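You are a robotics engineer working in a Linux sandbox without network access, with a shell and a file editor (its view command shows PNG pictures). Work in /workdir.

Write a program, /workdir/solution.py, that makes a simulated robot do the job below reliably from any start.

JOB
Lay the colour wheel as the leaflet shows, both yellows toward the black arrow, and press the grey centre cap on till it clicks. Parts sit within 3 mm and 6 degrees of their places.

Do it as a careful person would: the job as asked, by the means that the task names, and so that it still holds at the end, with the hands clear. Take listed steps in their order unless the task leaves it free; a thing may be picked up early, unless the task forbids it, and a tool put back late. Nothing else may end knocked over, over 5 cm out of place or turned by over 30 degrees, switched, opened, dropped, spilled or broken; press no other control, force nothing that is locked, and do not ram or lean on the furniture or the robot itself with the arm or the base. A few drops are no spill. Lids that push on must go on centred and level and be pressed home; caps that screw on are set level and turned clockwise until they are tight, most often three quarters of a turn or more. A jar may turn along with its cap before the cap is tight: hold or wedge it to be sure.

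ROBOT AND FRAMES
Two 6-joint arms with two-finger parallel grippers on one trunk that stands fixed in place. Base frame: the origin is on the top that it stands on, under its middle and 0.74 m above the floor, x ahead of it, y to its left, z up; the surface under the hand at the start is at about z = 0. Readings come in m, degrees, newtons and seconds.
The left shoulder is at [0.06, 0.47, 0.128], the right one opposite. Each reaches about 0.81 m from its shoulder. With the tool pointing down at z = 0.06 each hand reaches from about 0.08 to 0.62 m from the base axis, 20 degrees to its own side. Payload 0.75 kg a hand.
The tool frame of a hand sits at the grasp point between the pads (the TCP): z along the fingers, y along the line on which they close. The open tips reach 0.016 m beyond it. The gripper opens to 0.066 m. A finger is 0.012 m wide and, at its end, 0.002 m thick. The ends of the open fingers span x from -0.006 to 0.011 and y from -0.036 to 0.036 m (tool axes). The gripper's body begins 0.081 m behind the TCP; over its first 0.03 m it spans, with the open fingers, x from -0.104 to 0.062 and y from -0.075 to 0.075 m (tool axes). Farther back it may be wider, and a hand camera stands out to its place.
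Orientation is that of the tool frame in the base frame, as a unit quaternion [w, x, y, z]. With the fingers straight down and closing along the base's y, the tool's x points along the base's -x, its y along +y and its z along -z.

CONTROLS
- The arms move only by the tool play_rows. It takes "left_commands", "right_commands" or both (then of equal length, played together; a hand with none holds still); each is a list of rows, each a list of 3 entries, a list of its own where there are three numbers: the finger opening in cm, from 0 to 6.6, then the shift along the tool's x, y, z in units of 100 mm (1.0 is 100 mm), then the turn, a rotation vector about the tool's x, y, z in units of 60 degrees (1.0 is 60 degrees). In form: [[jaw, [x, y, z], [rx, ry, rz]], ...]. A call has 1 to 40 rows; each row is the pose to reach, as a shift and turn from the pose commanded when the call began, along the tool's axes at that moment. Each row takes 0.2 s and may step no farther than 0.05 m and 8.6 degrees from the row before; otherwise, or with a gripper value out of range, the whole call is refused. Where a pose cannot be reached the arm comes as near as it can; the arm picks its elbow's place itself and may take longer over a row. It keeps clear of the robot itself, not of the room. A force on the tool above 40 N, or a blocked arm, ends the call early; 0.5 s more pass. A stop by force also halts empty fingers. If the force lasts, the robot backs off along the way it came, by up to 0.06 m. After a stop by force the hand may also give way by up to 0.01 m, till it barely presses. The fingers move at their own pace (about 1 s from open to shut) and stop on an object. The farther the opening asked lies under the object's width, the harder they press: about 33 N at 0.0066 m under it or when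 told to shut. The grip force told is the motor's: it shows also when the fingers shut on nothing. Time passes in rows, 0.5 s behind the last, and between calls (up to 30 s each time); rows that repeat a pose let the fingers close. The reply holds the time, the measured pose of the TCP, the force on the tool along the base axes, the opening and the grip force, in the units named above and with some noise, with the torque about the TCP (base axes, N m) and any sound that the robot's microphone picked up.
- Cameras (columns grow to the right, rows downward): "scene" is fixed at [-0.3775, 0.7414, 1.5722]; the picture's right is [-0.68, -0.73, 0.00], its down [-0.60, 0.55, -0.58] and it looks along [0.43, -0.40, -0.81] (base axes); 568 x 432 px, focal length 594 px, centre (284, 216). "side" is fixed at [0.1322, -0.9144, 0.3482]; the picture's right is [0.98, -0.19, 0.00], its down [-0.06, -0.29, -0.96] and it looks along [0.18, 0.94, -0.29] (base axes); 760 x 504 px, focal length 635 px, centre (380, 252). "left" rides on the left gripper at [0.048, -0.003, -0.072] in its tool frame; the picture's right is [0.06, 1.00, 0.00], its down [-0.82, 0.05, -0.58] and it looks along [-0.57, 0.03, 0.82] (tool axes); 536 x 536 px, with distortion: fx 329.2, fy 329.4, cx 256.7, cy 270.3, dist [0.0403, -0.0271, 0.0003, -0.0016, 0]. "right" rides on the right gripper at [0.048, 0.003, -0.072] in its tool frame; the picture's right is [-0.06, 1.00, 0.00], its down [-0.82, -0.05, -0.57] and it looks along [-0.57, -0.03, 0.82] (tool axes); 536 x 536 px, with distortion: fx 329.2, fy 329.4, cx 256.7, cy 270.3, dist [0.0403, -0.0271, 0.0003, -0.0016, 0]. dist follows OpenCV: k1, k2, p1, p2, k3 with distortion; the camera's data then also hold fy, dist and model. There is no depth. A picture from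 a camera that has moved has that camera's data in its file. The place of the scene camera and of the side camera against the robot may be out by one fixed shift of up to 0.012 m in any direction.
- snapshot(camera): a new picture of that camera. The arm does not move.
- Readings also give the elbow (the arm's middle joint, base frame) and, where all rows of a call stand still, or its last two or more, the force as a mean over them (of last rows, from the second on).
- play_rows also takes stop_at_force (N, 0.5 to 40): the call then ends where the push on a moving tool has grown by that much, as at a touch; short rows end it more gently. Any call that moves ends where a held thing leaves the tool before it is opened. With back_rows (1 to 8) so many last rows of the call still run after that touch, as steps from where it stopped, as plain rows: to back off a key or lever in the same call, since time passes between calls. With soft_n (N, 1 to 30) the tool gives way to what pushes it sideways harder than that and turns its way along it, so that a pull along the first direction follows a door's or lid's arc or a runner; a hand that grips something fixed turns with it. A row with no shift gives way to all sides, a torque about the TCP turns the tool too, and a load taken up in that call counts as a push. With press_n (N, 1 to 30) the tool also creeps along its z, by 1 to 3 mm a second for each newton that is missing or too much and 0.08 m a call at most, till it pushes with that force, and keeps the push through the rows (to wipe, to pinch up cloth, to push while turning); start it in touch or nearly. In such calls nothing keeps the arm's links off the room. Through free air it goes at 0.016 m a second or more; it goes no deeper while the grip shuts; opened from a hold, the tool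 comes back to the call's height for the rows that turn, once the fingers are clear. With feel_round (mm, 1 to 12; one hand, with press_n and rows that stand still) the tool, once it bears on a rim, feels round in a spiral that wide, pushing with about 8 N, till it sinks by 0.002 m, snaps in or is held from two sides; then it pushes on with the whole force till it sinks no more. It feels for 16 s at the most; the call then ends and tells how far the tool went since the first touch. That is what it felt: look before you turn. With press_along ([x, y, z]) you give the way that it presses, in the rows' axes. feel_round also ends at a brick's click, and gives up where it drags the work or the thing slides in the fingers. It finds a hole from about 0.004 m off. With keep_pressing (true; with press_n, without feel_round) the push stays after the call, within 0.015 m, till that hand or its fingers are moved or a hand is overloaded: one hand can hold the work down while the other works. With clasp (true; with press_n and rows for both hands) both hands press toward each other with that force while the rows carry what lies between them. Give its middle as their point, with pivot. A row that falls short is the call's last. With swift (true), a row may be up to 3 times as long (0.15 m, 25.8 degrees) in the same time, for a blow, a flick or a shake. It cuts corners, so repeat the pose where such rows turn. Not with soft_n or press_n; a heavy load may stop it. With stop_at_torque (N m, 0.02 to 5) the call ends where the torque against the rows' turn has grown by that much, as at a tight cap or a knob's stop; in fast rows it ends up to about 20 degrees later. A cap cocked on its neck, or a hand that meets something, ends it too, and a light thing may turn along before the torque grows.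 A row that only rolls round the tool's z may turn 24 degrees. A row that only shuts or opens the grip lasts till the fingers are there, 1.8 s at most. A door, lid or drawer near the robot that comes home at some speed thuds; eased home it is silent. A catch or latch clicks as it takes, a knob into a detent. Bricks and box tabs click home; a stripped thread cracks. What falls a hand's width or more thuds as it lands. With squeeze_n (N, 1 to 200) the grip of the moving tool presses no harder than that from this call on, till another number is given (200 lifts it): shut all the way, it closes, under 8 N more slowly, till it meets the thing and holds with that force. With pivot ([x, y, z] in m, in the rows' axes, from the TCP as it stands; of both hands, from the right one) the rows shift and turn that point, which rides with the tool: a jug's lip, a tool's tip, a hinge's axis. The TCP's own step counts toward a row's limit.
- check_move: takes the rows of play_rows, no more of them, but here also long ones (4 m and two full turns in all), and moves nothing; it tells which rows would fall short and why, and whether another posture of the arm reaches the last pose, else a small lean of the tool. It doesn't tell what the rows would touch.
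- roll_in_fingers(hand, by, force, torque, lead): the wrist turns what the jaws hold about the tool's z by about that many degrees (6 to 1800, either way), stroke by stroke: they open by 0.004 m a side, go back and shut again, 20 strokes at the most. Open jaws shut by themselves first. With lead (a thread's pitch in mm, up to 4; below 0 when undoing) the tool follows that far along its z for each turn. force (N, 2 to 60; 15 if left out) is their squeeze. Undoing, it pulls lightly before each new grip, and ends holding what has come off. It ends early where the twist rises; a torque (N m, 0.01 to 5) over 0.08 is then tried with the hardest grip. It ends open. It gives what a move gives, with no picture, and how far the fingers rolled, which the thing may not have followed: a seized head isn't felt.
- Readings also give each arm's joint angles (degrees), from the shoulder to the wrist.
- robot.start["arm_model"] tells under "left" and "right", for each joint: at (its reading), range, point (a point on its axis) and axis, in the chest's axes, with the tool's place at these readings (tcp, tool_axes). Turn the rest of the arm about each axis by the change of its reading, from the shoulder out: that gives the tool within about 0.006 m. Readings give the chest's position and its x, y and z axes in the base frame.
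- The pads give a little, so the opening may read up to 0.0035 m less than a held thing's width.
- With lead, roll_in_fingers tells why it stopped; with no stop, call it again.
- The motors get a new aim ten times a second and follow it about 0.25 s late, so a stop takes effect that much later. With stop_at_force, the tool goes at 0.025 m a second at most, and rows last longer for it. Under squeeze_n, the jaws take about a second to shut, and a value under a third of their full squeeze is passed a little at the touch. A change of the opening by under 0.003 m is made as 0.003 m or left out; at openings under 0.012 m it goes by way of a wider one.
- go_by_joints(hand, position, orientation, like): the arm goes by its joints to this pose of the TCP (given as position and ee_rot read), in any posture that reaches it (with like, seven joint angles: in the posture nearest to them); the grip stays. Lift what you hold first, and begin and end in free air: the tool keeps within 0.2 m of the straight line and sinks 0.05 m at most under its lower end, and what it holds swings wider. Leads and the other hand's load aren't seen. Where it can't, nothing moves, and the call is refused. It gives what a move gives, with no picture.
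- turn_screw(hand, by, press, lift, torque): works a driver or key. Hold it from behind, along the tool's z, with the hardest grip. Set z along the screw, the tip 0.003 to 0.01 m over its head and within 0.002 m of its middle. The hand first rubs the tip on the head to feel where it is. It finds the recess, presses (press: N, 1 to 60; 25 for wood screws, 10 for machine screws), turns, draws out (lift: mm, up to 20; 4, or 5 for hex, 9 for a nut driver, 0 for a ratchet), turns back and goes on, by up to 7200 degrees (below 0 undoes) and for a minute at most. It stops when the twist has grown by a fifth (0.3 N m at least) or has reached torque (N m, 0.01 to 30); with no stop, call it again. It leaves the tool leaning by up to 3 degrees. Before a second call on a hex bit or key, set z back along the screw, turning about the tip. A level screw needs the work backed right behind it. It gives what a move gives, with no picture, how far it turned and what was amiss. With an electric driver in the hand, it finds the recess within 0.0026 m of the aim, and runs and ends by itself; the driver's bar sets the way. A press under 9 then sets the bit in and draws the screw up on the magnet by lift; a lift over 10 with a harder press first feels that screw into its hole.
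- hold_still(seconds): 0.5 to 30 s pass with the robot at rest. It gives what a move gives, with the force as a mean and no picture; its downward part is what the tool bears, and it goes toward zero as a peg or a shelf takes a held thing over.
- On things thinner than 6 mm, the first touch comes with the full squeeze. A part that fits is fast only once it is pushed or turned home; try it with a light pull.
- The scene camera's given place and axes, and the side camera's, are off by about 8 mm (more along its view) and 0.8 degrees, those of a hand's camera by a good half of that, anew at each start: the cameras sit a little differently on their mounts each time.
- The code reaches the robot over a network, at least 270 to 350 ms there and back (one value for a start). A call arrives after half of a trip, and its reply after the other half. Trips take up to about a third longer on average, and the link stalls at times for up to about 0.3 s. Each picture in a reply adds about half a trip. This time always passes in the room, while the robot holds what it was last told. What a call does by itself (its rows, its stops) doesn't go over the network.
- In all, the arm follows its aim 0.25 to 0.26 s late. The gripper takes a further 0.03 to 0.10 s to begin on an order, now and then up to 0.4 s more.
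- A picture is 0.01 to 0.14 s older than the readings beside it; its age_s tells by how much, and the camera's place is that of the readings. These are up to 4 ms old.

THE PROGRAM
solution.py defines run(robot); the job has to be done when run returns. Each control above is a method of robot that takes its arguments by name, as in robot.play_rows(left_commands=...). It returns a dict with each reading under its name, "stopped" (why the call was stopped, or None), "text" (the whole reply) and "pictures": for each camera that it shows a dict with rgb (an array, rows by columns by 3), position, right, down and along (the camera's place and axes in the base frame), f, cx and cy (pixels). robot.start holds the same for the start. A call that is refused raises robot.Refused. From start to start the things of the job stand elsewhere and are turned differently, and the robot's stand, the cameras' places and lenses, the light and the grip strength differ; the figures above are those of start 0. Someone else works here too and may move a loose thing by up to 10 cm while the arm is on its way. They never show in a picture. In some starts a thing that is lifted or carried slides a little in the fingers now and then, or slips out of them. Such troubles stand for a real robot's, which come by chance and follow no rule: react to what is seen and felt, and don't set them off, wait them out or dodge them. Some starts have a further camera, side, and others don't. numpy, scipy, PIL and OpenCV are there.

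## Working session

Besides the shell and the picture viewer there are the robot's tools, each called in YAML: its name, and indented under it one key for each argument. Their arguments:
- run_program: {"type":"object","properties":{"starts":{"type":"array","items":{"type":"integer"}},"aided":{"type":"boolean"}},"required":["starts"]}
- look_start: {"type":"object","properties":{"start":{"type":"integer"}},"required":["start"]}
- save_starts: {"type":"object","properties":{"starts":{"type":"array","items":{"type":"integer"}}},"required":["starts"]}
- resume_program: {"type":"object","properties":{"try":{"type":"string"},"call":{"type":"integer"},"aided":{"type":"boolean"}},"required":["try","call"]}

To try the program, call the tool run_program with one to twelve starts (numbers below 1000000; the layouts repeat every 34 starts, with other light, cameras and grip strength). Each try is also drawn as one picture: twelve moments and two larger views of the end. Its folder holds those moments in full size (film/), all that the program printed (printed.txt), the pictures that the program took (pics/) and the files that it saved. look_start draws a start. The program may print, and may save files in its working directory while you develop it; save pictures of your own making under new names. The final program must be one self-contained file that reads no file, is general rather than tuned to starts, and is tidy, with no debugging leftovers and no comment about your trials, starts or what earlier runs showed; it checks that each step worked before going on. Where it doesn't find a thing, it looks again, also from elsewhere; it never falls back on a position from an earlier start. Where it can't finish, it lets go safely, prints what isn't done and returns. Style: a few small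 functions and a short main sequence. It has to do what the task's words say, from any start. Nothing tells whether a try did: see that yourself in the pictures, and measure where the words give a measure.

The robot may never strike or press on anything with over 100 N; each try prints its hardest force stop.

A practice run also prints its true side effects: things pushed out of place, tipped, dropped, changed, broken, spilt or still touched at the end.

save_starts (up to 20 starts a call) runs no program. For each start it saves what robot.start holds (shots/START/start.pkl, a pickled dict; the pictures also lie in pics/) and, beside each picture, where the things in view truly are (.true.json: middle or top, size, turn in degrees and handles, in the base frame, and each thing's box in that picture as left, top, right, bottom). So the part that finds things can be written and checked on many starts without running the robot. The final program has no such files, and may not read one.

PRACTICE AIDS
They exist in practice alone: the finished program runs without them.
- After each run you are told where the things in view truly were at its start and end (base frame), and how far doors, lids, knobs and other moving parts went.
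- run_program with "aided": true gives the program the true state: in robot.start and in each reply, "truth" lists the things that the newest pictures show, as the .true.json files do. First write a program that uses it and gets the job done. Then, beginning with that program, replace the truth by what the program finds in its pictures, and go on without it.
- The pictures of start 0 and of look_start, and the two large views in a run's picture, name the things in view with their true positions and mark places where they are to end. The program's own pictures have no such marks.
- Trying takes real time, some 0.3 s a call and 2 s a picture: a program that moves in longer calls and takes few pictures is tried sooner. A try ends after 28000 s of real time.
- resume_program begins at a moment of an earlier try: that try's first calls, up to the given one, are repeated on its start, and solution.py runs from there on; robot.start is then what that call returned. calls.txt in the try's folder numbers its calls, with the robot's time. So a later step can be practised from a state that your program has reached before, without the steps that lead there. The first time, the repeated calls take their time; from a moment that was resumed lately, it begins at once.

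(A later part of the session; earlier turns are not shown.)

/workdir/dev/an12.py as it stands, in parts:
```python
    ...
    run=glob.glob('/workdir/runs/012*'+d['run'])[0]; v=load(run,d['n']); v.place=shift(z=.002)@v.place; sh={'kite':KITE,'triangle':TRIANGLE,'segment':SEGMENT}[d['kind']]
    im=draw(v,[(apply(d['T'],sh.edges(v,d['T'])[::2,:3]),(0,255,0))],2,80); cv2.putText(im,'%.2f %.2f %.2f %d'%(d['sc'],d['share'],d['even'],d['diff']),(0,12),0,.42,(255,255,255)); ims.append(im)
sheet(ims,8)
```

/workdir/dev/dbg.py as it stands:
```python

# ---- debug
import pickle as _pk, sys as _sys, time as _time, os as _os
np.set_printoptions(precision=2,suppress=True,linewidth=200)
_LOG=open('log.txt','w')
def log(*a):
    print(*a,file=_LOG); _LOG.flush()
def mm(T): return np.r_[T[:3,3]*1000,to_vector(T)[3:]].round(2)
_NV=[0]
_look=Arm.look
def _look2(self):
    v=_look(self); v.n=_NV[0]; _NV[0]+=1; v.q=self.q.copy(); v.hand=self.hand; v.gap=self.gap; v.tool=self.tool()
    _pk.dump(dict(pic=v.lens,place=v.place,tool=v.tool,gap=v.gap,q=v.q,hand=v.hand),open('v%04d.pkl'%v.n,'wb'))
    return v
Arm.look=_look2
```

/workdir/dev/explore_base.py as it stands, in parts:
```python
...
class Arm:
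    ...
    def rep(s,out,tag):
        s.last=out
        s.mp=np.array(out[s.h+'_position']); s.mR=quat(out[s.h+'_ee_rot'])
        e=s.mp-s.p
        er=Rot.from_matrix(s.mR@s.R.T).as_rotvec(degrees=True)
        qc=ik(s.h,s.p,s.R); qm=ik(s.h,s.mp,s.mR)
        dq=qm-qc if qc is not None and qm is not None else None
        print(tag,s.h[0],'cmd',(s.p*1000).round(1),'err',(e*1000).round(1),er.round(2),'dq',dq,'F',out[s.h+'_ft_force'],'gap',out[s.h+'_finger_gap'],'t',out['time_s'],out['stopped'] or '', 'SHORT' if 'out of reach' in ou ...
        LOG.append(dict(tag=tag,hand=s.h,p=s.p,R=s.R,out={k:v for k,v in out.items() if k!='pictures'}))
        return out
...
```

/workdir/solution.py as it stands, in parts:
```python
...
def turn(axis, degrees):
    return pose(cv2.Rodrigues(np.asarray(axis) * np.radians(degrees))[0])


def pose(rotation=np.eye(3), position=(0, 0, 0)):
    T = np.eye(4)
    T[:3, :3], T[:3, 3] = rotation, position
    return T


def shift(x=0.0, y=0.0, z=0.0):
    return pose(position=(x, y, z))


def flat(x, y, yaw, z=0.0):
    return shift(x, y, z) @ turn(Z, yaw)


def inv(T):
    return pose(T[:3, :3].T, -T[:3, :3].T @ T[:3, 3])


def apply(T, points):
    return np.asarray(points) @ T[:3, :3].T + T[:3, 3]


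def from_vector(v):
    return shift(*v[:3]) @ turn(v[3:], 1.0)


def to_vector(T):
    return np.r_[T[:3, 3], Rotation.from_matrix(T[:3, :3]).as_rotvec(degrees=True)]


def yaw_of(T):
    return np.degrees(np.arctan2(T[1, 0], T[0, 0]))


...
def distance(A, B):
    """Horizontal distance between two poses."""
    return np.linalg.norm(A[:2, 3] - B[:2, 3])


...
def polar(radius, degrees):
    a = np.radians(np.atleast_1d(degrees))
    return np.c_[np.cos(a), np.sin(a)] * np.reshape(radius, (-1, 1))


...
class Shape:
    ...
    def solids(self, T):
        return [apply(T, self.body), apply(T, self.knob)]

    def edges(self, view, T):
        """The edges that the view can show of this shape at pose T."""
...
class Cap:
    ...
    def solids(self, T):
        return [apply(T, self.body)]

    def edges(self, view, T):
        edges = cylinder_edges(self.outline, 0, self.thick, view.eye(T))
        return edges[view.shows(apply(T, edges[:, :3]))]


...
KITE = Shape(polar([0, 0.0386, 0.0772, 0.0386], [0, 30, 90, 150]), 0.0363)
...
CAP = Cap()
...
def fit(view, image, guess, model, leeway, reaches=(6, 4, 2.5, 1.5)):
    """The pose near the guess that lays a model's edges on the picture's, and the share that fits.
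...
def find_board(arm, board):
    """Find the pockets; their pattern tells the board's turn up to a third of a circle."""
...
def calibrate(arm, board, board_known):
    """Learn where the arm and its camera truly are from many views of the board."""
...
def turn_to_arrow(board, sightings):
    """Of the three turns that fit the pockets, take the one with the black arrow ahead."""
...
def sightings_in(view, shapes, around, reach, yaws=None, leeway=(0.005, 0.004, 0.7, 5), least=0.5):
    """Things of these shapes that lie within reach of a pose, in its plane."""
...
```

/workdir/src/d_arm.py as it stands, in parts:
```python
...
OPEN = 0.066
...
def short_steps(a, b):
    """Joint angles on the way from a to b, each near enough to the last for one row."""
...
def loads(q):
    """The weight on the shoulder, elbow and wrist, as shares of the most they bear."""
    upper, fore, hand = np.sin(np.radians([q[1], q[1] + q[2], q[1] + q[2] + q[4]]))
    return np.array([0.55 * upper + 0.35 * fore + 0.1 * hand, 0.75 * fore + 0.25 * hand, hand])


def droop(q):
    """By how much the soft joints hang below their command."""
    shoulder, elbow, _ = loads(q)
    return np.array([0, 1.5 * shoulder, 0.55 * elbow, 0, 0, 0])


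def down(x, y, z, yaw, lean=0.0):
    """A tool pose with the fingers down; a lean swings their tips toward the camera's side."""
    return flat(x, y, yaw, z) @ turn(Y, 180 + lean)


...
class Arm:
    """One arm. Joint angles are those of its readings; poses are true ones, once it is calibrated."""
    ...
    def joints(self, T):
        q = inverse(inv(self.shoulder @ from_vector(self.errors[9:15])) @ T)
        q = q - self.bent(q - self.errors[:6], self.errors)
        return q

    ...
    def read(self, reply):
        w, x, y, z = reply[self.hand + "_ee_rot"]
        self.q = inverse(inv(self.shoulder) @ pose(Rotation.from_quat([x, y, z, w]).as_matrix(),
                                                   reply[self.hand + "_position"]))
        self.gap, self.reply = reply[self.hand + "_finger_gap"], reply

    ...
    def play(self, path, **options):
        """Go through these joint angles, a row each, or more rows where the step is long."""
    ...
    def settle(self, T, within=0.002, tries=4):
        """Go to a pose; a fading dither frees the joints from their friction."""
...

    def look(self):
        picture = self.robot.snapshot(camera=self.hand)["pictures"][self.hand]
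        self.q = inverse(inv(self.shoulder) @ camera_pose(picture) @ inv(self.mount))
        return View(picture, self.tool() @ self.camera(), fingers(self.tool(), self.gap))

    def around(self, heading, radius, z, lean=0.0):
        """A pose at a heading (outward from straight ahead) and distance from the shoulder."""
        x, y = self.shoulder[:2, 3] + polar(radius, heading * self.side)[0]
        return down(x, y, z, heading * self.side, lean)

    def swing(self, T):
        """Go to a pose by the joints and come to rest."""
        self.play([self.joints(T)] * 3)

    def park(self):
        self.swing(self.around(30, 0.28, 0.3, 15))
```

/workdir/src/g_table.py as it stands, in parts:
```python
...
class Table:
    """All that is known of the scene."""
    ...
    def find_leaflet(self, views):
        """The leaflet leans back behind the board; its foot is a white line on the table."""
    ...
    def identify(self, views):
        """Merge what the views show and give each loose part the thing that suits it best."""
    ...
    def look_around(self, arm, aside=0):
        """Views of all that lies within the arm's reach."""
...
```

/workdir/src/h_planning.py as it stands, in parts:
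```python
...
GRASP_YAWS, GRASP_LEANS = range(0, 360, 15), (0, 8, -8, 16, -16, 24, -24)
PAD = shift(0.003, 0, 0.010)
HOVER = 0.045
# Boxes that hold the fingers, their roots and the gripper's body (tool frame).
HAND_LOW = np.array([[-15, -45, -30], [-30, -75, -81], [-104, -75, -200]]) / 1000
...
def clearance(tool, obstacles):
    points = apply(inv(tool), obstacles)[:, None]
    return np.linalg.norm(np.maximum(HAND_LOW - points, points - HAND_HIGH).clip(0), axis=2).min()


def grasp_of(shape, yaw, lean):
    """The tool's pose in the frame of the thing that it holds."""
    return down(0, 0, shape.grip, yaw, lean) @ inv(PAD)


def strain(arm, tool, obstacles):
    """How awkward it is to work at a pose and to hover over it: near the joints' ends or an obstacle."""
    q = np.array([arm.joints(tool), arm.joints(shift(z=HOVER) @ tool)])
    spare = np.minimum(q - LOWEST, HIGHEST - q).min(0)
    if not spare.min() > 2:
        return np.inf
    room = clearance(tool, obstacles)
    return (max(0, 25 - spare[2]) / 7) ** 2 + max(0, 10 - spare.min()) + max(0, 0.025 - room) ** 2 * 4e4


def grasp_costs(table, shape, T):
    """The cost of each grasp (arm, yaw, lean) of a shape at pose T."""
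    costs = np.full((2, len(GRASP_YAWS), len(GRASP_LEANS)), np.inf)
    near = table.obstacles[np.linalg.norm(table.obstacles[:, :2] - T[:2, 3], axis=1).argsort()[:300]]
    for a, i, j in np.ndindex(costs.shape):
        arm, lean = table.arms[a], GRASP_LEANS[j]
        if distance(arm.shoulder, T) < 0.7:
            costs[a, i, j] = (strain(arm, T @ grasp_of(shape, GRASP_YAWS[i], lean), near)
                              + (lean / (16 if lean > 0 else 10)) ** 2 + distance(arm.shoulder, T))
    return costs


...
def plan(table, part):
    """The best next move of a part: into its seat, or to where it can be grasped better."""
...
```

```bash
cd /workdir && python3 - <<'EOF'
import re
p='src/d_arm.py'; s=open(p).read()
s=s.replace('''def down(x, y, z, yaw''','''def friction(q):
    """By how much the moving joints trail their command."""
    return np.array([0.2, 0.3 + 0.7 * loads(q)[0], 0.35, 0.15, 0.3, 0.15])


def down(x, y, z, yaw''')
s=s.replace('''    def look(self):''','''    def slide(self, T, step=0.006, **options):
        """Go straight to a pose nearby, each joint led by its friction."""
        start = self.tool()
        way = to_vector(inv(start) @ T)
        rows = int(max(np.linalg.norm(way[:3]) / step, np.linalg.norm(way[3:]) / 3)) + 2
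        path = np.array([self.joints(start @ from_vector(way * share)) for share in np.linspace(0, 1, rows)])
        lead = friction(self.q) * np.clip(np.diff(path, axis=0) * rows / 0.2, -1, 1)
        self.play([*path[1:] + lead, path[-1] + lead[-1], path[-1]], **options)

    def set_jaw(self, opening):
        self.jaw = opening
        self.play([self.command + droop(self.q) - self.trim] * 2)

    def look(self):''')
open(p,'w').write(s)
p='src/h_planning.py'; s=open(p).read()
s=s.replace("HOVER = 0.045\n","CARRY = 0.06\n")
s=s.replace('''def strain(arm, tool, obstacles):''','''def raised(T):
    """A thing's pose at the height where it passes over all others."""
    return shift(z=CARRY - T[2, 3]) @ T


def strain(arm, tool, hover, obstacles):''')
s=s.replace("arm.joints(shift(z=HOVER) @ tool)","arm.joints(hover)")
s=s.replace('''        if distance(arm.shoulder, T) < 0.7:
            costs[a, i, j] = (strain(arm, T @ grasp_of(shape, GRASP_YAWS[i], lean), near)
''','''        if distance(arm.shoulder, T) < 0.7:
            grasp = grasp_of(shape, GRASP_YAWS[i], lean)
            costs[a, i, j] = (strain(arm, T @ grasp, raised(T) @ grasp, near)
''')
open(p,'w').write(s)
EOF
cat > src/i_handling.py <<'EOF'
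# ---------------------------------------------------------------- picking and carrying

TIPS = np.array([[x, y, 0.016] for x in (-0.006, 0.011) for y in (-0.036, 0.036)])


class Setback(Exception):
    """A step did not work out; the part's place has to be looked at again."""


def travel(table, arm, T, load=TIPS):
    """Go to a pose by the shortest way on which the hand and its load (tool frame) keep clear."""
    def room(q):
        tool = arm.tool(q)
        points = apply(tool, load)
        beside = np.linalg.norm(points[:, None] - table.obstacles, axis=2).min()
        return min(clearance(tool, table.obstacles) - 0.02, beside - 0.025, points[:, 2].min() - CARRY, 0)

    def drawn_in(q, share):
        return q + share * (np.array([q[0], 5, 88, 0, 87, q[5]]) - q)

    table.use(arm)
    start, goal = arm.q, arm.joints(T)
    least = min(room(start), room(goal)) - 0.003
    for first, second in sorted(product((0, 0.2, 0.5, 1), repeat=2), key=sum):
        route = [start, drawn_in(start, first), drawn_in(goal, second), goal]
        if all(room(q) > least for a, b in zip(route, route[1:]) for q in short_steps(a, b)):
            break
    arm.play(route[1:] + [goal])


def suits(part, sighting):
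    return sighting.doubts[part.colour] < min(5, min(sighting.doubts.values()) + 2.5)


def see_near(view, part, T, reach=0.02):
    """The part's pose, if the view shows it near the pose T."""
    yaws = part.shape.yaws if part.shape is CAP or reach > 0.02 else range(-12, 13, 3)
    found = [s for s in sightings_in(view, [part.shape], T, reach, yaws, (0.004, 0.004, 1, 4), 0.4) if suits(part, s)]
    return max(found, key=lambda s: s.weight).pose if found else None


def see_held(view, arm, part, held):
    """Where the part sits in the hand (tool frame)."""
    T, share = fit(view, view.contrast, arm.tool() @ held, lambda T: part.shape.edges(view, T),
                   (0.003, 0.002, 2, 4), (14, 9, 6, 4, 2.5, 1.5))
    log('   held', view.n, mm(inv(arm.tool() @ held) @ T), '%.2f' % share)
    if share < 0.4:
        raise Setback("it is not seen in the hand")
    return inv(arm.tool()) @ T


def pick(table, part, move):
    """Take the part and lift it; gives its pose in the tool's frame."""
    arm, shape = move.arm, part.shape
    arm.jaw = OPEN
    travel(table, arm, raised(part.pose) @ move.grasp)
    view = arm.look()
    seen = see_near(view, part, part.pose)
    if seen is None:
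        raise Setback("it is not where it was")
    log('  seen', view.n, mm(inv(part.pose) @ seen))
    part.pose = seen if shape is not CAP else seen @ turn(Z, yaw_of(part.pose) - yaw_of(seen))
    tool = part.pose @ move.grasp
    arm.jaw = shape.width + 0.018
    arm.settle(shift(z=0.032) @ tool)
    for _ in range(3):
        arm.slide(tool)
        log('  at', mm(inv(part.pose) @ arm.tool() @ inv(move.grasp)))
        if distance(arm.tool(), tool) < 0.0025 and abs(arm.tool()[2, 3] - tool[2, 3]) < 0.0015:
            break
    arm.set_jaw(0)
    held = inv(arm.tool()) @ part.pose
    log('  gap', arm.gap, arm.reply[arm.hand + '_grasp_force'], mm(inv(part.pose) @ arm.tool() @ inv(move.grasp)))
    if abs(arm.gap - shape.width) > 0.005:
        raise Setback("the fingers missed it")
    held[1, 3] = 0
    arm.slide(raised(part.pose) @ move.grasp, 0.01)
    return see_held(arm.look(), arm, part, held)


def let_go(arm, part):
    arm.set_jaw(part.shape.width + 0.012)
    arm.slide(shift(z=0.045) @ arm.tool(), 0.01)
    arm.set_jaw(OPEN)


def lay_down(table, part, move, held):
    """Lay the part on the table."""
    arm = move.arm
    travel(table, arm, raised(move.goal) @ inv(held), apply(held, part.shape.body))
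    held = see_held(arm.look(), arm, part, held)
    arm.slide(shift(z=-0.002) @ move.goal @ inv(held))
    part.pose = arm.tool() @ held
    log('  laid', mm(inv(move.goal) @ part.pose))
    part.pose = flat(*part.pose[:2, 3], yaw_of(part.pose))
    let_go(arm, part)


EOF
cat > dev/t_common.py <<'EOF'
def setup(robot):
    table=Table(robot); board=table.board; arms=table.arms
    table.use(arms[0])
    assert find_board(arms[0],board)
    S=[]; views=[]
    for a in arms:
        table.use(a)
        if a is arms[1]: a.swing(a.around(-50,.35,.28,10))
        S+=calibrate(a,board,a is arms[1])
        views+=table.look_around(a)
    turn_to_arrow(board,S)
    table.find_leaflet(views)
    table.identify(views)
    log('board',mm(board.pose),'leaflet',mm(table.leaflet),'missing',[p.name for p in table.parts if p.pose is None])
    for t in robot.start.get('truth',[]):
        for p in table.parts:
            if p.name==t['name'] and p.pose is not None and np.linalg.norm(p.pose[:2,3]-t['centre'][:2])>.03: log('WRONG',p.name)
    return table
EOF
cat > dev/t_put.py <<'EOF'
def measure(table,arm,part,held):
    view=arm.look()
    held=see_held(view,arm,part,held); T=arm.tool()@held
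    B,share=fit(view,view.pale,table.board.pose,lambda B: table.board.edges(view,B,part.shape.solids(T)),(0.003,0.002,.5,1),(10,6,4,2.5,1.5))
    log('   board',mm(inv(table.board.pose)@B),'%.2f'%share,' part in seat',mm(inv(B@part.seat)@T))
    return held,B@part.seat
def put(table,part,move,held):
    arm=move.arm
    travel(table,arm,raised(move.goal)@inv(held),apply(held,part.shape.body))
    held,seat=measure(table,arm,part,held)
    out=.003 if part.shape is KITE else 0
    arm.settle(seat@shift(0,out,.03)@inv(held),.0008)
    held,seat=measure(table,arm,part,held)
    arm.slide(seat@shift(0,0,.009)@inv(held))
    held,seat=measure(table,arm,part,held)
    for k in range(4):
        e=mm(inv(seat)@arm.tool()@held)
        if np.hypot(*e[:2])<.4: break
        arm.slide(seat@shift(0,0,.009)@inv(held)); log('   again',mm(inv(seat)@arm.tool()@held))
    arm.slide(seat@shift(0,0,-.003)@inv(held),.003)
    log('  pressed',arm.reply[arm.hand+'_ft_force'])
    held,seat=measure(table,arm,part,held)
    if mm(inv(seat)@arm.tool()@held)[2]>2:
        T=seat@shift(0,0,.001)
        path=[arm.joints(T@flat(*polar(.007*(1-k/40),k*60)[0],1.2*np.sin(k*.4)*(1-k/40))@inv(held)) for k in range(40)]
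        arm.play(path); log('  wiggled',arm.reply[arm.hand+'_ft_force'])
        held,seat=measure(table,arm,part,held)
    let_go(arm,part)
    view=arm.look()
    T,sh=fit(view,view.contrast,seat,lambda T: part.shape.edges(view,T),(.003,.004,4,4),(10,6,4,2.5,1.5))
    B,share=fit(view,view.pale,table.board.pose,lambda B: table.board.edges(view,B,part.shape.solids(T)),(0.003,0.002,.5,1),(10,6,4,2.5,1.5))
    log('RESULT',view.n,part.name,mm(inv(B@part.seat)@T),'%.2f %.2f'%(sh,share))
    part.seated=True
def run(robot):
    table=setup(robot)
    for part in table.parts[:10]:
        while part.pose is not None and not part.seated:
            move=plan(table,part); log(part.name,move.arm.hand,move.final,mm(move.grasp)[3:],move.arm.joints(move.goal@move.grasp).round())
            try:
                held=pick(table,part,move)
                (put if move.final else lay_down)(table,part,move,held)
            except (Setback,Stopped) as e:
                log('FAIL',repr(e),move.arm.reply['text'][:300]); let_go(move.arm,part); break
    for a in table.arms: a.park()
EOF
cat > mk.sh <<'EOF'
#!/bin/bash
cd /workdir; cat src/[a-y]_*.py dev/dbg.py dev/t_common.py dev/t_$1.py > solution.py; python3 -m py_compile solution.py && python3 -m pyflakes solution.py 2>/dev/null | head
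EOF
chmod +x mk.sh; ./mk.sh put
```

```text
(no output)
```

run_program:
  starts: [10]
  aided: true

```text
start 10: the program ran to its end; ended at 915 s after 431 calls; force stops 0; side effects: none; picture: runs/014_start10/film.png
truly, at the start (base frame, m): colour wheel board middle [0.39, 0.0, 0.019], turned -90.0 degrees; yellow kite middle [0.419, 0.267, 0.014], turned -109.0 degrees; red kite middle [0.29, 0.317, 0.014], turned -98.0 degrees; blue kite middle [0.094, 0.305, 0.014], turned 76.0 degrees; orange triangle middle [0.387, -0.19, 0.014], turned 12.0 degrees; violet triangle middle [0.346, -0.467, 0.014], turned 1.0 degrees; green triangle middle [0.506, -0.299, 0.014], turned -67.0 degrees; yellow segment middle [0.194, -0.138, 0.014], turned 30.0 degrees; amber segment middle [0.55, 0.305, 0.014], turned -157.0 degrees; orange segment middle [0.371, -0.374, 0.014], turned 23.0 degrees; scarlet segment middle [0.15, 0.08, 0.014], turned 39.0 degrees; red segment middle [0.442, 0.389, 0.014], turned -100.0 degrees; magenta segment middle [0.281, -0.293, 0.014], turned 85.0 degrees; violet segment middle [0.182, 0.26, 0.014], turned -38.0 degrees; indigo segment middle [0.506, -0.444, 0.014], turned 106.0 degrees; blue segment middle [0.557, 0.218, 0.014], turned -98.0 degrees
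truly, at the end (base frame, m): colour wheel board middle [0.392, 0.003, 0.019], turned -90.0 degrees; yellow kite middle [0.429, 0.004, 0.03], turned -90.0 degrees; red kite middle [0.376, -0.029, 0.036], turned 152.0 degrees; blue kite middle [0.375, 0.036, 0.033], turned 32.0 degrees; orange triangle middle [0.424, -0.045, 0.032], turned -150.0 degrees; violet triangle middle [0.335, 0.006, 0.03], turned 90.0 degrees; green triangle middle [0.422, 0.056, 0.036], turned -31.0 degrees; yellow segment middle [0.492, 0.007, 0.036], turned -86.0 degrees; amber segment middle [0.477, -0.044, 0.033], turned -119.0 degrees; orange segment middle [0.443, -0.08, 0.035], turned -152.0 degrees; scarlet segment middle [0.392, -0.093, 0.03], turned 179.0 degrees; red segment middle [0.442, 0.389, 0.014], turned -100.0 degrees; magenta segment middle [0.281, -0.293, 0.014], turned 85.0 degrees; violet segment middle [0.182, 0.26, 0.014], turned -38.0 degrees; indigo segment middle [0.506, -0.444, 0.014], turned 106.0 degrees; blue segment middle [0.557, 0.218, 0.014], turned -98.0 degrees
```

```bash
cd /workdir && cut -c1-150 runs/014_start10/log.txt | sed 's/  */ /g' | head -130; tail -3 runs/014_start10/calls.txt | cut -c1-300
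```

```text
board [390.29 -3.65 20. -0. -0. -90.33] leaflet [608.29 -63.65 0. 0. 0. -2. ] missing []
yellow kite left True [-174.71 -23. -24.55] [ -50. 55. 48. -7. 64. -151.]
 seen 53 [ 1.45 -0.59 3.79 0.41 0.22 -0.11]
 at [-0.48 1.46 0.77 -0. 0.16 0.22]
 gap 0.0115 20.9 [-0.45 1.37 0.78 -0. 0.16 0.22]
 held 54 [-2.17 0.5 -1.26 -0.62 0.68 0.34] 0.94
 held 55 [ 0.82 0.68 1.09 -0.09 -0.71 0.05] 0.82
 board [ 0.24 0.03 -0.01 0.09 0.08 0.04] 0.97 part in seat [ 2.97 -1.7 52.86 0.08 -1.35 -0.06]
 held 56 [-0.83 -0.67 -1.04 0.09 0.77 -0.15] 1.00
 board [ 0.25 -0.15 0.22 0.11 0.07 0.01] 0.98 part in seat [ 0.58 1.56 28.07 0.06 0.55 0.15]
 held 57 [-0.12 0.04 -0. 0.11 0.36 -0.14] 0.92
 board [ 0.18 -0.1 0.16 -0.02 0.03 0.02] 0.86 part in seat [ 1.45 0.38 11.45 0.47 0.19 -0.01]
 again [ 0.52 0.1 9.43 0.21 -0.01 -0. ]
 again [-1.83 0.18 9.47 -0.01 0.28 0.14]
 again [ 0.44 -0.23 9.91 0.19 0.15 -0. ]
 again [ 0.17 0.13 10.02 0.27 0.06 0.1 ]
 pressed [-2.8, 2.8, 1.2]
 held 58 [-0.37 -0.73 2.23 -0.26 0.39 0.38] 0.86
 board [ 0.1 -0.22 0.19 -0. 0.03 0.03] 0.86 part in seat [ 4.29 0.02 8.19 0.13 -0.64 0.31]
 wiggled [0.0, -0.4, 1.5]
 held 59 [ 0.84 -0.54 0.04 -0.02 -0.08 0.37] 0.58
 board [ 0.21 0.06 0.31 -0.02 0.04 0.04] 0.84 part in seat [ 3.37 -0.66 7.55 0.35 -0.51 0.31]
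RESULT 60 yellow kite [ 3.65 1.7 3.86 3.54 -4.79 -1.95] 0.75 1.00
red kite left True [ -0. -164. -0.] [-61. 55. 49. 10. 64. 147.]
 seen 61 [-0.67 -0.41 -1.09 0.34 -0.18 0.09]
 at [ 0.85 0.14 0.28 0.07 -0.12 0.05]
 gap 0.0115 20.9 [0.29 0.64 0.38 0.22 0.05 0.03]
 held 62 [-0.93 -1.18 -0.41 -0.23 0.04 -0.04] 0.99
 held 63 [ 0.09 0.21 0.26 0.01 -0.11 -0.04] 0.96
 board [-0.11 0.25 0.01 -0.1 -0.15 0.03] 0.93 part in seat [ 2.73 2.37 51.46 -0.04 0.4 0.14]
 held 64 [ 0.06 -0.01 -0.08 0.23 0.05 0.09] 1.00
 board [-0.01 0.26 -0.11 -0.18 -0.17 -0.02] 0.91 part in seat [-0.76 5.51 30.87 0.18 0.23 -0.03]
 held 65 [-0.09 -0.07 -0.2 0.08 0.32 -0.01] 0.99
 board [-0.11 0.33 -0.05 -0.19 -0.09 -0.02] 0.85 part in seat [-2.35 2.27 9.34 0.33 0.88 0.16]
 again [ 0.99 -0.05 9.97 0.23 0.1 0.21]
 again [ 0.3 -0.53 8.74 -0.09 0.01 0.36]
 again [-0.08 0.56 8.77 0.07 0.08 -0.14]
 again [ 0.37 0.28 8.95 -0.01 -0.06 -0.13]
 pressed [-6.3, 11.3, 1.5]
 held 66 [-0.2 0.24 0.07 0.77 0.9 -0.55] 0.97
 board [-0.19 0.2 0.04 -0.21 -0.09 -0.02] 0.82 part in seat [-3.77 3.71 6.1 1.22 1.98 -0.74]
 wiggled [0.1, -1.6, 0.2]
 held 67 [-2.47 0.25 0.84 -0.11 0.89 6.19] 0.42
 board [-0.05 0.45 0.13 -0.21 -0.11 -0.02] 0.84 part in seat [-4.64 2.25 6.68 0.24 1.54 6.28]
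RESULT 68 red kite [-1.46 0.47 2.02 -2.43 -0.22 -0.28] 0.54 0.93
blue kite left True [173.87 46.59 -0. ] [-55. 55. 47. 1. 79. 66.]
 seen 69 [-0.02 0.59 1.1 0.19 0.28 -0.03]
 at [-0.56 -0. -0.03 0.04 0.09 0.01]
 gap 0.0118 21.0 [-0.4 -0.05 0.07 0.08 0.2 -0.08]
 held 70 [ 0.3 1.63 -0.21 -0.35 0.77 0.05] 0.95
 held 71 [-0.01 -0.07 -0.22 0.14 -0.6 0.07] 1.00
 board [-0.38 0.55 0.11 -0.08 -0.01 0.01] 0.86 part in seat [-0.87 -0.33 50.32 -0.89 -0.67 0.32]
 held 72 [ 0.03 0.08 0.11 0.18 0.03 -0.09] 1.00
 board [-0.46 0.71 -0.01 -0.09 -0. 0.01] 0.82 part in seat [ 0.31 0.56 30.07 -0.21 -0.38 -0.21]
 held 73 [ 0.09 0.63 0.51 -0.18 0.08 -0.78] 0.36
FAIL Setback('it is not seen in the hand') time_s: 426.0
left_position: [0.3772, 0.0324, 0.0541]
left_ee_rot: [-0.013, 0.869, 0.494, 0.01]
left_ft_force: [-4.5, 7.5, -0.4]
left_ft_torque: [0.03, 0.05, 0.06]
left_finger_gap: 0.0118
left_grasp_force: 21.0
left_joint angles: [54.5, 43.5, 0.0, 56.3, -1.3, 81.6, -66.1]
left_elbow: [0.205, 0.2669,
orange triangle right True [-68.88 166.3 0. ] [ 50. 54. 48. 2. 74. 153.]
 seen 74 [-0.21 0.87 -5.42 0.63 0.01 -0.17]
 at [ 0.47 -0.06 0.19 -0.07 -0.02 -0.11]
 gap 0.0118 21.3 [ 0.49 0.04 0.28 -0.07 -0.02 -0.21]
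 held 75 [-0.94 -0.5 2.2 -1.63 -0.11 0. ] 0.91
 held 76 [ 0.03 -0.03 0.27 0.57 -0.44 -0.11] 1.00
 board [-0.22 -0.09 -0.2 -0.12 -0.03 0.03] 0.72 part in seat [-0.15 -0.73 50.42 0.58 0.36 -0.1 ]
 held 77 [-0.09 -0.01 -0. 0.39 0.2 -0.04] 0.97
 board [-0.07 -0.14 -0.23 0.07 -0.13 0.05] 0.55 part in seat [ 0.26 -2.72 28.86 0.28 0.1 0.06]
 held 78 [ 0.47 -0.15 0.32 -0.8 -0.27 0.48] 0.97
 board [-0.01 -0.23 -0.3 0.05 -0.06 0.1 ] 0.54 part in seat [-1.64 -3.16 17.25 -0.82 0.77 0.98]
 again [-1.59 -1.76 17.18 -0.42 0.96 0.41]
 again [-1.69 -1.77 17.2 -0.39 0.85 0.17]
 again [-1.97 -1.85 17.25 -0.45 1.18 0.35]
 again [-1.79 -1.56 17.27 -0.43 1.08 0.02]
 pressed [0.8, 0.9, 18.6]
 held 79 [ 0.25 0.06 -0.16 0.18 -0.67 0.28] 0.97
 board [-0.05 -0.71 -0.58 0.43 0.02 0.32] 0.62 part in seat [-4.21 -3.56 16.96 -0.57 0.89 0.73]
 wiggled [0.8, 0.4, 11.8]
 held 80 [ 0.36 0.12 0.16 0.68 -1.18 -0.47] 0.97
 board [-0.14 -0.41 -0.46 0.11 0.03 0.18] 0.55 part in seat [-5.28 -2.59 17.48 0.31 1.01 -0.56]
RESULT 81 orange triangle [-0.99 -0.39 -0.26 0.82 1.51 0.51] 0.38 0.73
violet triangle right True [ 0. 180. 0.] [ 60. 54. 49. 2. 74. -32.]
 seen 82 [ 0.4 0.21 -3.24 -0.5 -0.3 -0.01]
 at [ 0.83 0.5 0.57 0.06 0.11 -0.09]
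 gap 0.0115 21.4 [ 0.83 0.5 0.57 0.06 0.11 -0.09]
 held 83 [-0.08 0.37 -0.29 0.19 0.04 -0.07] 0.95
 held 84 [ 0.06 0.05 0.18 0.46 0.06 -0.05] 0.97
 board [ 0.03 -0.05 -0.32 -0.02 0.06 0.03] 0.60 part in seat [-0.96 1.62 51. 0.14 -0.24 -0.11]
 held 85 [ 0.01 -0.01 -0.13 -0.14 0.01 0.06] 0.99
 board [ 0.17 0.09 0.22 -0.05 0.1 0.02] 0.58 part in seat [ 0.84 -1.56 30.22 -0.25 0.16 0.12]
 held 86 [ 0.06 0.05 -0.12 0.15 0.13 -0.01] 0.99
 board [-0.19 -0.27 0.11 0.14 0.03 0.04] 0.55 part in seat [ 0.41 -1.09 8.64 0.39 0.48 0.16]
 again [0.44 0.4 5.72 0.14 0.33 0.18]
 again [-0.61 0.67 5.64 0.21 0.41 -0.14]
 again [-0.95 0.81 5.17 0.29 0.49 -0.14]
 again [-0.26 0.41 5.52 0.14 0.33 0.18]
 pressed [5.3, 10.3, 7.2]
 held 87 [-3.02 0.72 2.49 0.61 -0.35 0.15] 0.85
 board [-0.07 -0.2 -0.11 0.12 -0.01 0.03] 0.48 part in seat [-0.95 -0.24 2.97 0.49 -0.46 0.04]
 wiggled [-1.3, -1.8, 0.5]
 held 88 [-0.17 0.03 0.77 -0.66 0.5 -0.56] 0.85
 board [-2.13 0.96 0.22 0.15 0.03 -0.53] 0.48 part in seat [-0.87 -0.2 3.55 -0.76 0.35 -0.04]
RESULT 89 violet triangle [-0.83 -0.12 4.76 -0.68 -0.21 0.03] 0.82 0.71
green triangle right True [-143.14 -82.64 -30.43] [ 60. 56. 48. -12. 52. -146.]
 seen 90 [-0.98 -2.89 6.66 -0.81 -0.06 -0.13]
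 at [-0.31 0.58 0.76 -0.01 -0.13 -0.12]
 gap 0.0118 21.2 [-0.93 0.3 0.62 -0.05 0.05 -0.2 ]
 held 91 [ 0.01 -0.99 0.01 -0.2 0.08 0.12] 0.99
 held 92 [-0. 0. 0.1 -0.05 0.22 -0.04] 1.00
 board [-2.04 1.28 -0.04 -0.07 -0.12 -0.53] 0.77 part in seat [-2. -0.34 50.97 0.42 0.12 0.55]
 held 93 [ 0. 0.01 0.09 0.01 0.02 -0. ] 1.00
 board [-2.22 1.24 -0.21 0.07 -0.02 -0.52] 0.69 part in seat [-0.8 1.77 30.73 -0.09 -0.12 -0.12]
 held 94 [-0.02 -0.01 0.11 -0.16 0.11 -0.02] 1.00
 board [-2.08 0.61 0.03 0.45 -0.21 -0.77] 0.60 part in seat [ 0.2 2.03 8.48 -0.31 0.13 0.48]
 again [ 1.16 -0.32 5.52 -0.23 -0.11 0.27]
 again [-0.78 -0.37 7.05 -0.3 -0.04 0.26]
 again [ 0.22 0.11 7.35 -0.02 -0.05 -0.08]
 pressed [5.6, 9.8, 5.6]
 held 95 [-0.43 -0.64 0.4 -1.74 1.23 0.98] 0.99
 board [-2.44 0.78 -0.13 0.39 -0.13 -0.71] 0.63 part in seat [-0.16 4.1 7.19 -0.7 0.72 0.99]
 wiggled [2.2, 4.2, 3.9]
 held 96 [-0.26 -0.45 0.17 -1.47 0.77 -1.09] 1.00
 board [-2.37 0.76 -0.23 0.47 -0.19 -0.81] 0.65 part in seat [-0.67 2.95 7.2 -0.87 0.68 -0.77]
RESULT 97 green triangle [-1.12 2.85 7.13 -0.76 0.06 -1.06] 1.00 0.75
yellow segment right True [ -79.18 -137.15 -16.83] [ 51. 55. 50. -9. 49. -156.]
429 908.1 s snapshot
430 909.7 s play_rows
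431 915.0 s play_rows
```

View /workdir/runs/014_start10/film.png

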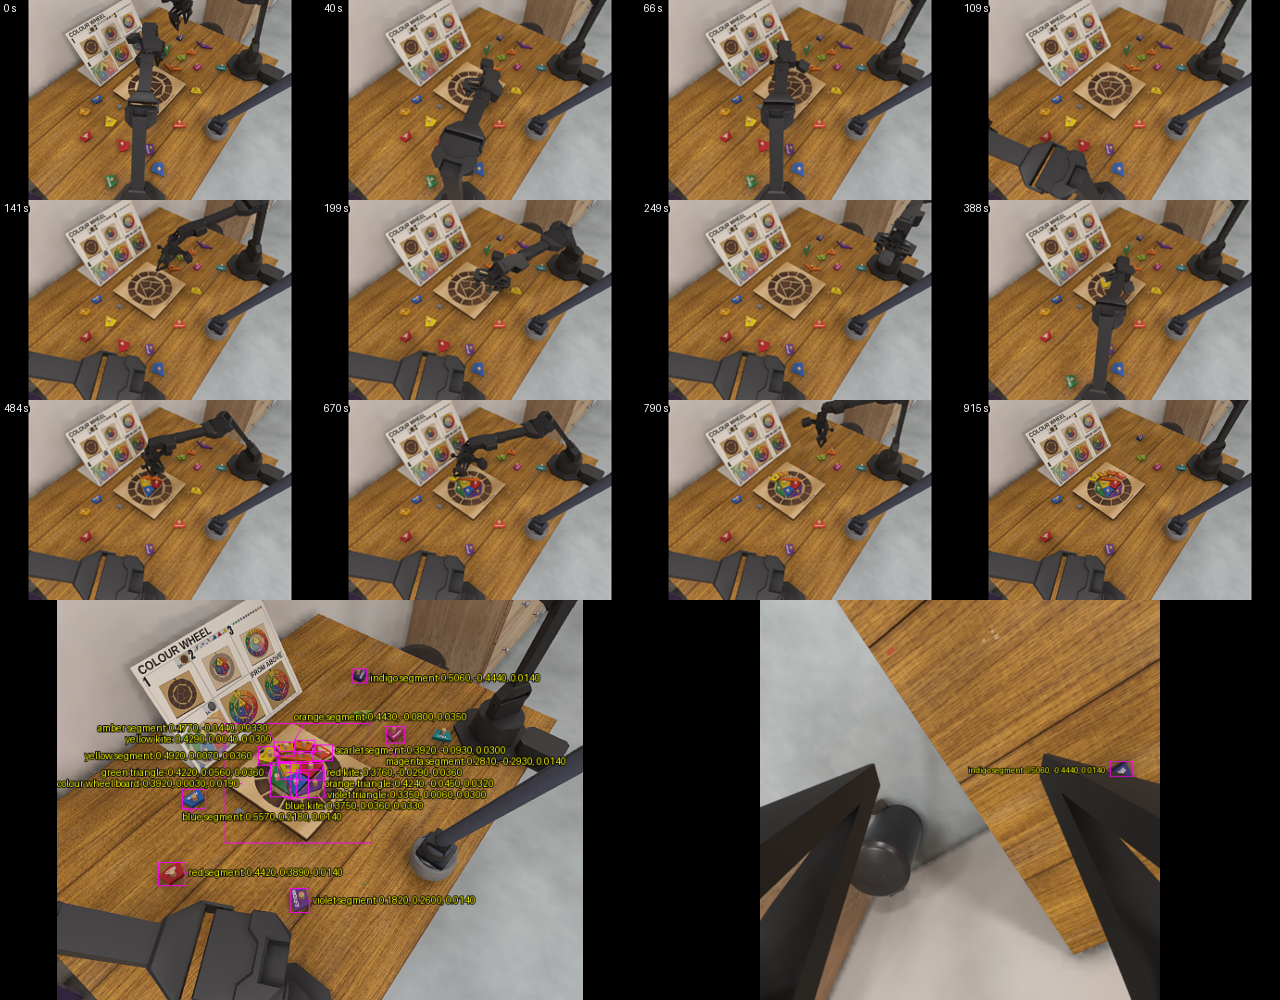

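```bash
cd /workdir && cat > dev/t_ramp.py <<'EOF'
def run(robot):
    arms=[Arm(robot,h) for h in('left','right')]
    arms[1].park(); a=arms[0]
    T=a.around(-55,.54,.1); T=down(*T[:3,3],-20,0)
    a.swing(T); a.settle(T,tries=1); q0=a.joints(T)
    p=robot.snapshot(camera='left'); log({k:v for k,v in p['pictures']['left'].items() if k!='rgb'}); log(p['text'])
    log(list(a.reply), list(a.reply['pictures']))
    u=np.array([.04,.1,.05,.04,.05,.04])
    for k in list(range(0,18))+list(range(18,-14,-1)):
        a.play([q0+k*u]); qr=a.q.copy(); _look(a); log(k,np.array2string(a.q-q0,precision=3),qr-a.q,a.reply['left_ft_force'])
EOF
./mk.sh ramp
```

```text
(no output)
```

run_program:
  starts: [10]
  aided: true

```text
start 10: the program ran to its end; ended at 86 s after 106 calls; force stops 0; side effects: none; picture: runs/015_start10/film.png
truly, at the start (base frame, m): colour wheel board middle [0.39, 0.0, 0.019], turned -90.0 degrees; yellow kite middle [0.419, 0.267, 0.014], turned -109.0 degrees; red kite middle [0.29, 0.317, 0.014], turned -98.0 degrees; blue kite middle [0.094, 0.305, 0.014], turned 76.0 degrees; orange triangle middle [0.387, -0.19, 0.014], turned 12.0 degrees; violet triangle middle [0.346, -0.467, 0.014], turned 1.0 degrees; green triangle middle [0.506, -0.299, 0.014], turned -67.0 degrees; yellow segment middle [0.194, -0.138, 0.014], turned 30.0 degrees; amber segment middle [0.55, 0.305, 0.014], turned -157.0 degrees; orange segment middle [0.371, -0.374, 0.014], turned 23.0 degrees; scarlet segment middle [0.15, 0.08, 0.014], turned 39.0 degrees; red segment middle [0.442, 0.389, 0.014], turned -100.0 degrees; magenta segment middle [0.281, -0.293, 0.014], turned 85.0 degrees; violet segment middle [0.182, 0.26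, 0.014], turned -38.0 degrees; indigo segment middle [0.506, -0.444, 0.014], turned 106.0 degrees; blue segment middle [0.557, 0.218, 0.014], turned -98.0 degrees
truly, at the end (base frame, m): colour wheel board middle [0.39, 0.0, 0.019], turned -90.0 degrees; yellow kite middle [0.419, 0.267, 0.014], turned -109.0 degrees; red kite middle [0.29, 0.317, 0.014], turned -98.0 degrees; blue kite middle [0.094, 0.305, 0.014], turned 76.0 degrees; orange triangle middle [0.387, -0.19, 0.014], turned 12.0 degrees; violet triangle middle [0.346, -0.467, 0.014], turned 1.0 degrees; green triangle middle [0.506, -0.299, 0.014], turned -67.0 degrees; yellow segment middle [0.194, -0.138, 0.014], turned 30.0 degrees; amber segment middle [0.55, 0.305, 0.014], turned -157.0 degrees; orange segment middle [0.371, -0.374, 0.014], turned 23.0 degrees; scarlet segment middle [0.15, 0.08, 0.014], turned 39.0 degrees; red segment middle [0.442, 0.389, 0.014], turned -100.0 degrees; magenta segment middle [0.281, -0.293, 0.014], turned 85.0 degrees; violet segment middle [0.182, 0.26, 0.014], turned -38.0 degrees; indigo segment middle [0.506, -0.444, 0.014], turned 106.0 degrees; blue segment middle [0.557, 0.218, 0.014], turned -98.0 degrees
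```

```bash
cd /workdir && cut -c1-420 runs/015_start10/log.txt | sed 's/  */ /g'
```

```text
{'position': array([0.32, 0.04, 0.17]), 'right': array([0.28, 0.96, 0. ]), 'down': array([ 0.78, -0.23, 0.58]), 'along': array([ 0.55, -0.16, -0.82]), 'f': 329.2, 'cx': 256.7, 'cy': 270.3, 'fy': 329.4, 'dist': array([ 0.04, -0.03, 0. , -0. , 0. ]), 'model': 'radial', 'age_s': 0.038}
taken
['stopped', 'text', 'time_s', 'left_position', 'left_ee_rot', 'left_ft_force', 'left_ft_torque', 'left_finger_gap', 'left_grasp_force', 'left_joint angles', 'left_elbow', 'right_position', 'right_ee_rot', 'right_ft_force', 'right_ft_torque', 'right_finger_gap', 'right_grasp_force', 'right_joint angles', 'right_elbow', "left joints allow a turn about the tool's z of", 'chest position', 'chest axes', 'truth', 'pictures
0 [-0.078 0.258 -0.387 0.187 0.299 -0.27 ] [-0.05 0. -0.05 -0.03 0.04 -0.06] [4.2, -6.3, 1.0]
1 [-0.073 0.243 -0.34 0.189 0.278 -0.267] [-0.05 -0. -0.05 -0.03 0.04 -0.05] [7.2, -9.9, 3.2]
2 [-0.06 0.182 -0.079 0.202 0.063 -0.219] [ 0.04 -0.04 0.04 -0.12 -0.08 0.01] [7.2, -11.5, 3.3]
3 [-0.001 0.182 0.182 0.206 0.363 0.318] [-0.03 -0.02 0.05 -0.12 -0.02 -0.07] [-6.1, 7.7, -3.2]
4 [0.037 0.171 0.181 0.209 0.357 0.35 ] [-0.01 0.06 -0.1 -0.13 0.06 -0.05] [0.0, -0.4, -0.2]
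5 [ 0.186 0.105 0.636 0.182 -0.117 0.495] [ 0. -0.01 0. -0.1 -0.05 -0.03] [6.5, -9.6, 2.3]
6 [0.225 0.13 0.599 0.178 0.246 0.564] [-0.02 -0.03 0.03 -0.09 -0.08 -0.08] [-7.1, 11.0, -3.3]
7 [0.258 0.142 0.556 0.175 0.261 0.593] [-0.03 -0.03 0.04 -0.09 -0.07 -0.09] [-3.2, 4.4, 1.0]
8 [0.396 0.183 0.507 0.202 0.335 0.742] [-0.05 -0.09 0.13 -0.11 -0.18 -0.01] [-4.3, 5.1, -1.1]
9 [0.409 0.173 0.562 0.202 0.271 0.78 ] [-0.03 -0.05 0.05 -0.11 -0.11 -0.01] [2.4, -3.6, 3.4]
10 [0.551 0.449 0.541 0.22 0.605 0.791] [-0.03 -0.02 0.07 -0.12 -0.11 0. ] [-11.1, 14.9, -3.4]
11 [0.561 0.463 0.541 0.217 0.498 0.737] [-0.03 -0.07 0.16 -0.12 -0.22 0.07] [2.3, -3.2, 2.8]
12 [0.568 0.494 0.51 0.63 0.546 0.749] [ 0.02 -0.02 0.06 -0.13 -0.14 -0.03] [-0.4, -0.5, 2.9]
13 [0.581 0.473 0.752 0.625 0.556 0.748] [-0.05 -0.02 -0.01 -0.04 -0.06 -0.08] [-5.6, 7.9, -0.5]
14 [0.591 0.508 0.731 0.622 0.565 0.755] [-0.06 0.11 -0.24 -0.03 0.18 -0.09] [-5.8, 7.4, -0.1]
15 [0.602 0.534 0.746 0.626 0.556 0.804] [-0.05 0.06 -0.15 -0.04 0.11 -0.12] [-3.3, 3.8, 0.7]
16 [0.606 0.555 0.79 0.633 0.546 0.809] [-0. 0.07 -0.17 -0.04 0.07 -0.08] [0.2, -0.9, 3.2]
17 [0.645 1.172 0.729 0.637 1.093 0.882] [-0.01 -0.05 0.09 -0.11 -0.12 0. ] [-11.2, 14.9, -3.4]
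18 [0.712 1.246 0.678 0.652 1.126 0.945] [-0. 0.01 -0. -0.2 -0.06 0.02] [-2.7, 4.0, 1.2]
17 [0.715 1.284 0.628 0.651 1.133 0.946] [ 0. -0.01 0.05 -0.2 -0.09 0.02] [-6.0, 7.5, -0.8]
16 [0.723 1.3 0.553 0.639 0.872 0.963] [-0.03 0.05 -0.04 -0.11 0.02 -0.02] [0.9, -3.3, 2.6]
15 [0.73 1.322 0.532 0.644 0.875 0.971] [-0.06 -0.01 0.08 -0.04 -0.13 -0.06] [-6.5, 9.3, -2.0]
14 [0.73 1.315 0.543 0.645 0.861 0.97 ] [-0.06 -0. 0.05 -0.04 -0.1 -0.06] [0.9, -1.6, 1.5]
13 [0.723 1.328 0.498 0.647 0.88 0.97 ] [-0.06 0.01 0.06 -0.04 -0.1 -0.07] [-3.8, 5.6, -2.9]
12 [0.639 1.376 0.394 0.654 0.693 0.926] [ 0. -0.06 0.18 -0.13 -0.16 -0.04] [1.8, -2.8, -0.6]
11 [0.638 1.361 0.4 0.656 0.68 0.931] [-0. -0.02 0.11 -0.14 -0.1 -0.05] [0.5, 1.1, -1.6]
10 [0.638 1.251 0.515 0.323 0.663 0.914] [-0.02 -0.04 0.11 -0.05 -0.16 -0.03] [-0.8, 2.1, -3.6]
9 [0.633 1.231 0.485 0.318 0.656 0.912] [-0.03 0.02 0. -0.04 -0.05 0.07] [-3.6, 5.5, -4.1]
8 [0.604 1.234 0.473 0.316 0.194 0.902] [ 0.01 -0.03 0.08 -0.13 -0.17 -0.02] [11.7, -14.6, 1.2]
7 [0.549 1.251 0.408 0.343 0.301 0.874] [-0.02 0.01 -0. -0.16 -0.02 -0.08] [1.8, -1.3, -3.3]
6 [0.447 1.187 0.334 0.335 0.302 0.768] [ 0.02 -0. 0.02 -0.15 0.11 -0.03] [0.7, 0.0, -3.0]
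5 [0.363 1.192 0.284 0.342 0.336 0.688] [ 0.02 -0.09 0.15 -0.08 -0.17 -0.05] [-1.5, 2.2, -3.3]
4 [0.363 1.196 0.151 0.029 0.446 0.699] [-0.02 -0.02 0.08 -0.01 -0.07 -0.08] [2.9, -4.9, -2.6]
3 [ 0.342 1.116 0.185 0.031 -0.052 0.68 ] [-0.01 -0.03 0.09 -0.02 -0.02 -0.06] [10.8, -15.3, 0.3]
2 [ 0.347 1.061 0.222 0.035 -0.075 0.691] [ 0.02 0. 0.04 -0.11 -0.04 -0.04] [7.8, -11.1, -2.7]
1 [0.227 1.008 0.253 0.053 0.043 0.6 ] [-0. -0.05 0.07 -0.04 -0.03 0.02] [4.0, -5.0, -3.9]
0 [ 0.168 0.659 0.394 0.035 -0.298 0.026] [ 0.07 0.06 -0.11 -0.11 0.02 0.14] [12.4, -16.2, 1.2]
-1 [ 0.158 0.609 0.402 0.038 -0.298 0.022] [-0.03 0.15 -0.25 -0.12 0.11 0.04] [6.5, -8.5, -2.4]
-2 [ 0.044 0.493 0.138 -0.208 -0.232 0.191] [ 0.01 0.17 -0.05 0.05 0.29 -0.2 ] [8.7, -12.0, -1.3]
-3 [ 0.042 0.462 0.111 -0.2 -0.212 0.192] [-0.01 -0.01 -0.02 -0.04 0.07 -0.11] [5.6, -6.3, -3.7]
-4 [ 0.067 0.307 0.07 -0.2 -0.452 0.221] [-0.02 -0.08 0.18 -0.13 -0.18 -0.01] [10.9, -15.9, 0.5]
-5 [-0.039 0.214 0.21 -0.186 -0.559 0.113] [-0.02 -0.08 0.14 -0.06 -0.17 -0.01] [5.6, -8.5, -3.1]
-6 [-0.115 0.177 0.158 -0.185 -0.501 0.026] [-0.02 -0.06 0.09 -0.06 -0.11 -0. ] [4.2, -4.7, -3.5]
-7 [-0.139 0.087 0.065 -0.403 -0.573 -0.007] [-0.03 -0.01 -0.01 -0. 0.04 -0.1 ] [8.3, -13.1, -1.9]
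-8 [-0.137 -0.178 0.075 -0.353 -0.826 0. ] [-0.01 0.17 -0.02 -0.13 0.13 0.04] [11.4, -14.1, -0.9]
-9 [-0.208 -0.237 0.128 -0.35 -0.793 -0.111] [ 0.03 0.02 -0.04 -0.05 0.03 0.11] [2.3, -2.5, -4.7]
-10 [-0.247 -0.332 0.204 -0.341 -0.587 -0.154] [-0.01 0.09 -0.14 -0.06 0.04 0.07] [-0.1, 0.1, -5.7]
-11 [-0.271 -0.275 -0.109 -0.46 -0.45 -0.154] [-0.02 0.02 0.04 -0.19 -0.04 0.05] [0.2, -0.1, -4.9]
-12 [-0.328 -0.363 -0.358 -0.467 -0.498 -0.267] [ 0.03 0.03 -0.02 -0.1 -0.01 0.03] [-0.8, 2.3, -4.0]
-13 [-0.391 -0.62 -0.318 -0.402 -0.933 -0.338] [-0.01 -0.08 0.17 -0.07 -0.16 -0. ] [12.9, -17.5, 2.2]
```

```bash
cd /workdir && cat > dev/t_ramp.py <<'EOF'
def run(robot):
    arms=[Arm(robot,h) for h in('left','right')]
    arms[1].park(); a=arms[0]
    T=a.around(-55,.54,.1); T=down(*T[:3,3],-20,0)
    a.swing(T); a.settle(T,tries=1); q0=a.joints(T)
    def rep(tag):
        r=a.reply; _look(a); log(tag,np.array2string(a.q-q0,precision=2),r['left_ft_force'],r['left_ft_torque'])
    for k in range(5): a.read(robot.hold_still(seconds=.5)); rep('hold')
    for k in range(6): a.read(robot.play_rows(left_commands=[[6.6,[0,0,0],[0,0,0]]])); rep('zero')
    for k in range(8): a.read(robot.play_rows(left_commands=[[6.6,[0,0,0],[0,0,1e-3*(-1)**k]]])); rep('tinyrot')
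    for k in range(8): a.read(robot.play_rows(left_commands=[[6.6,[0,0,1e-3*(-1)**k],[0,0,0]]])); rep('tinyz')
    for k in range(8): a.read(robot.play_rows(left_commands=[[6.6,[0,0,.01],[0,0,0]],[6.6,[0,0,0],[0,0,0]]])); rep('1mm+back')
    for k in range(8): a.read(robot.play_rows(left_commands=[[6.6,[0,0,.01],[0,0,0]]]+[[6.6,[0,0,0],[0,0,0]]]*6)); rep('1mm+back6')
    for k in range(8): a.read(robot.play_rows(left_commands=[[6.6,[0,0,.01*(-1)**k],[0,0,0]]])); rep('1mm')
EOF
./mk.sh ramp
```

```text
(no output)
```

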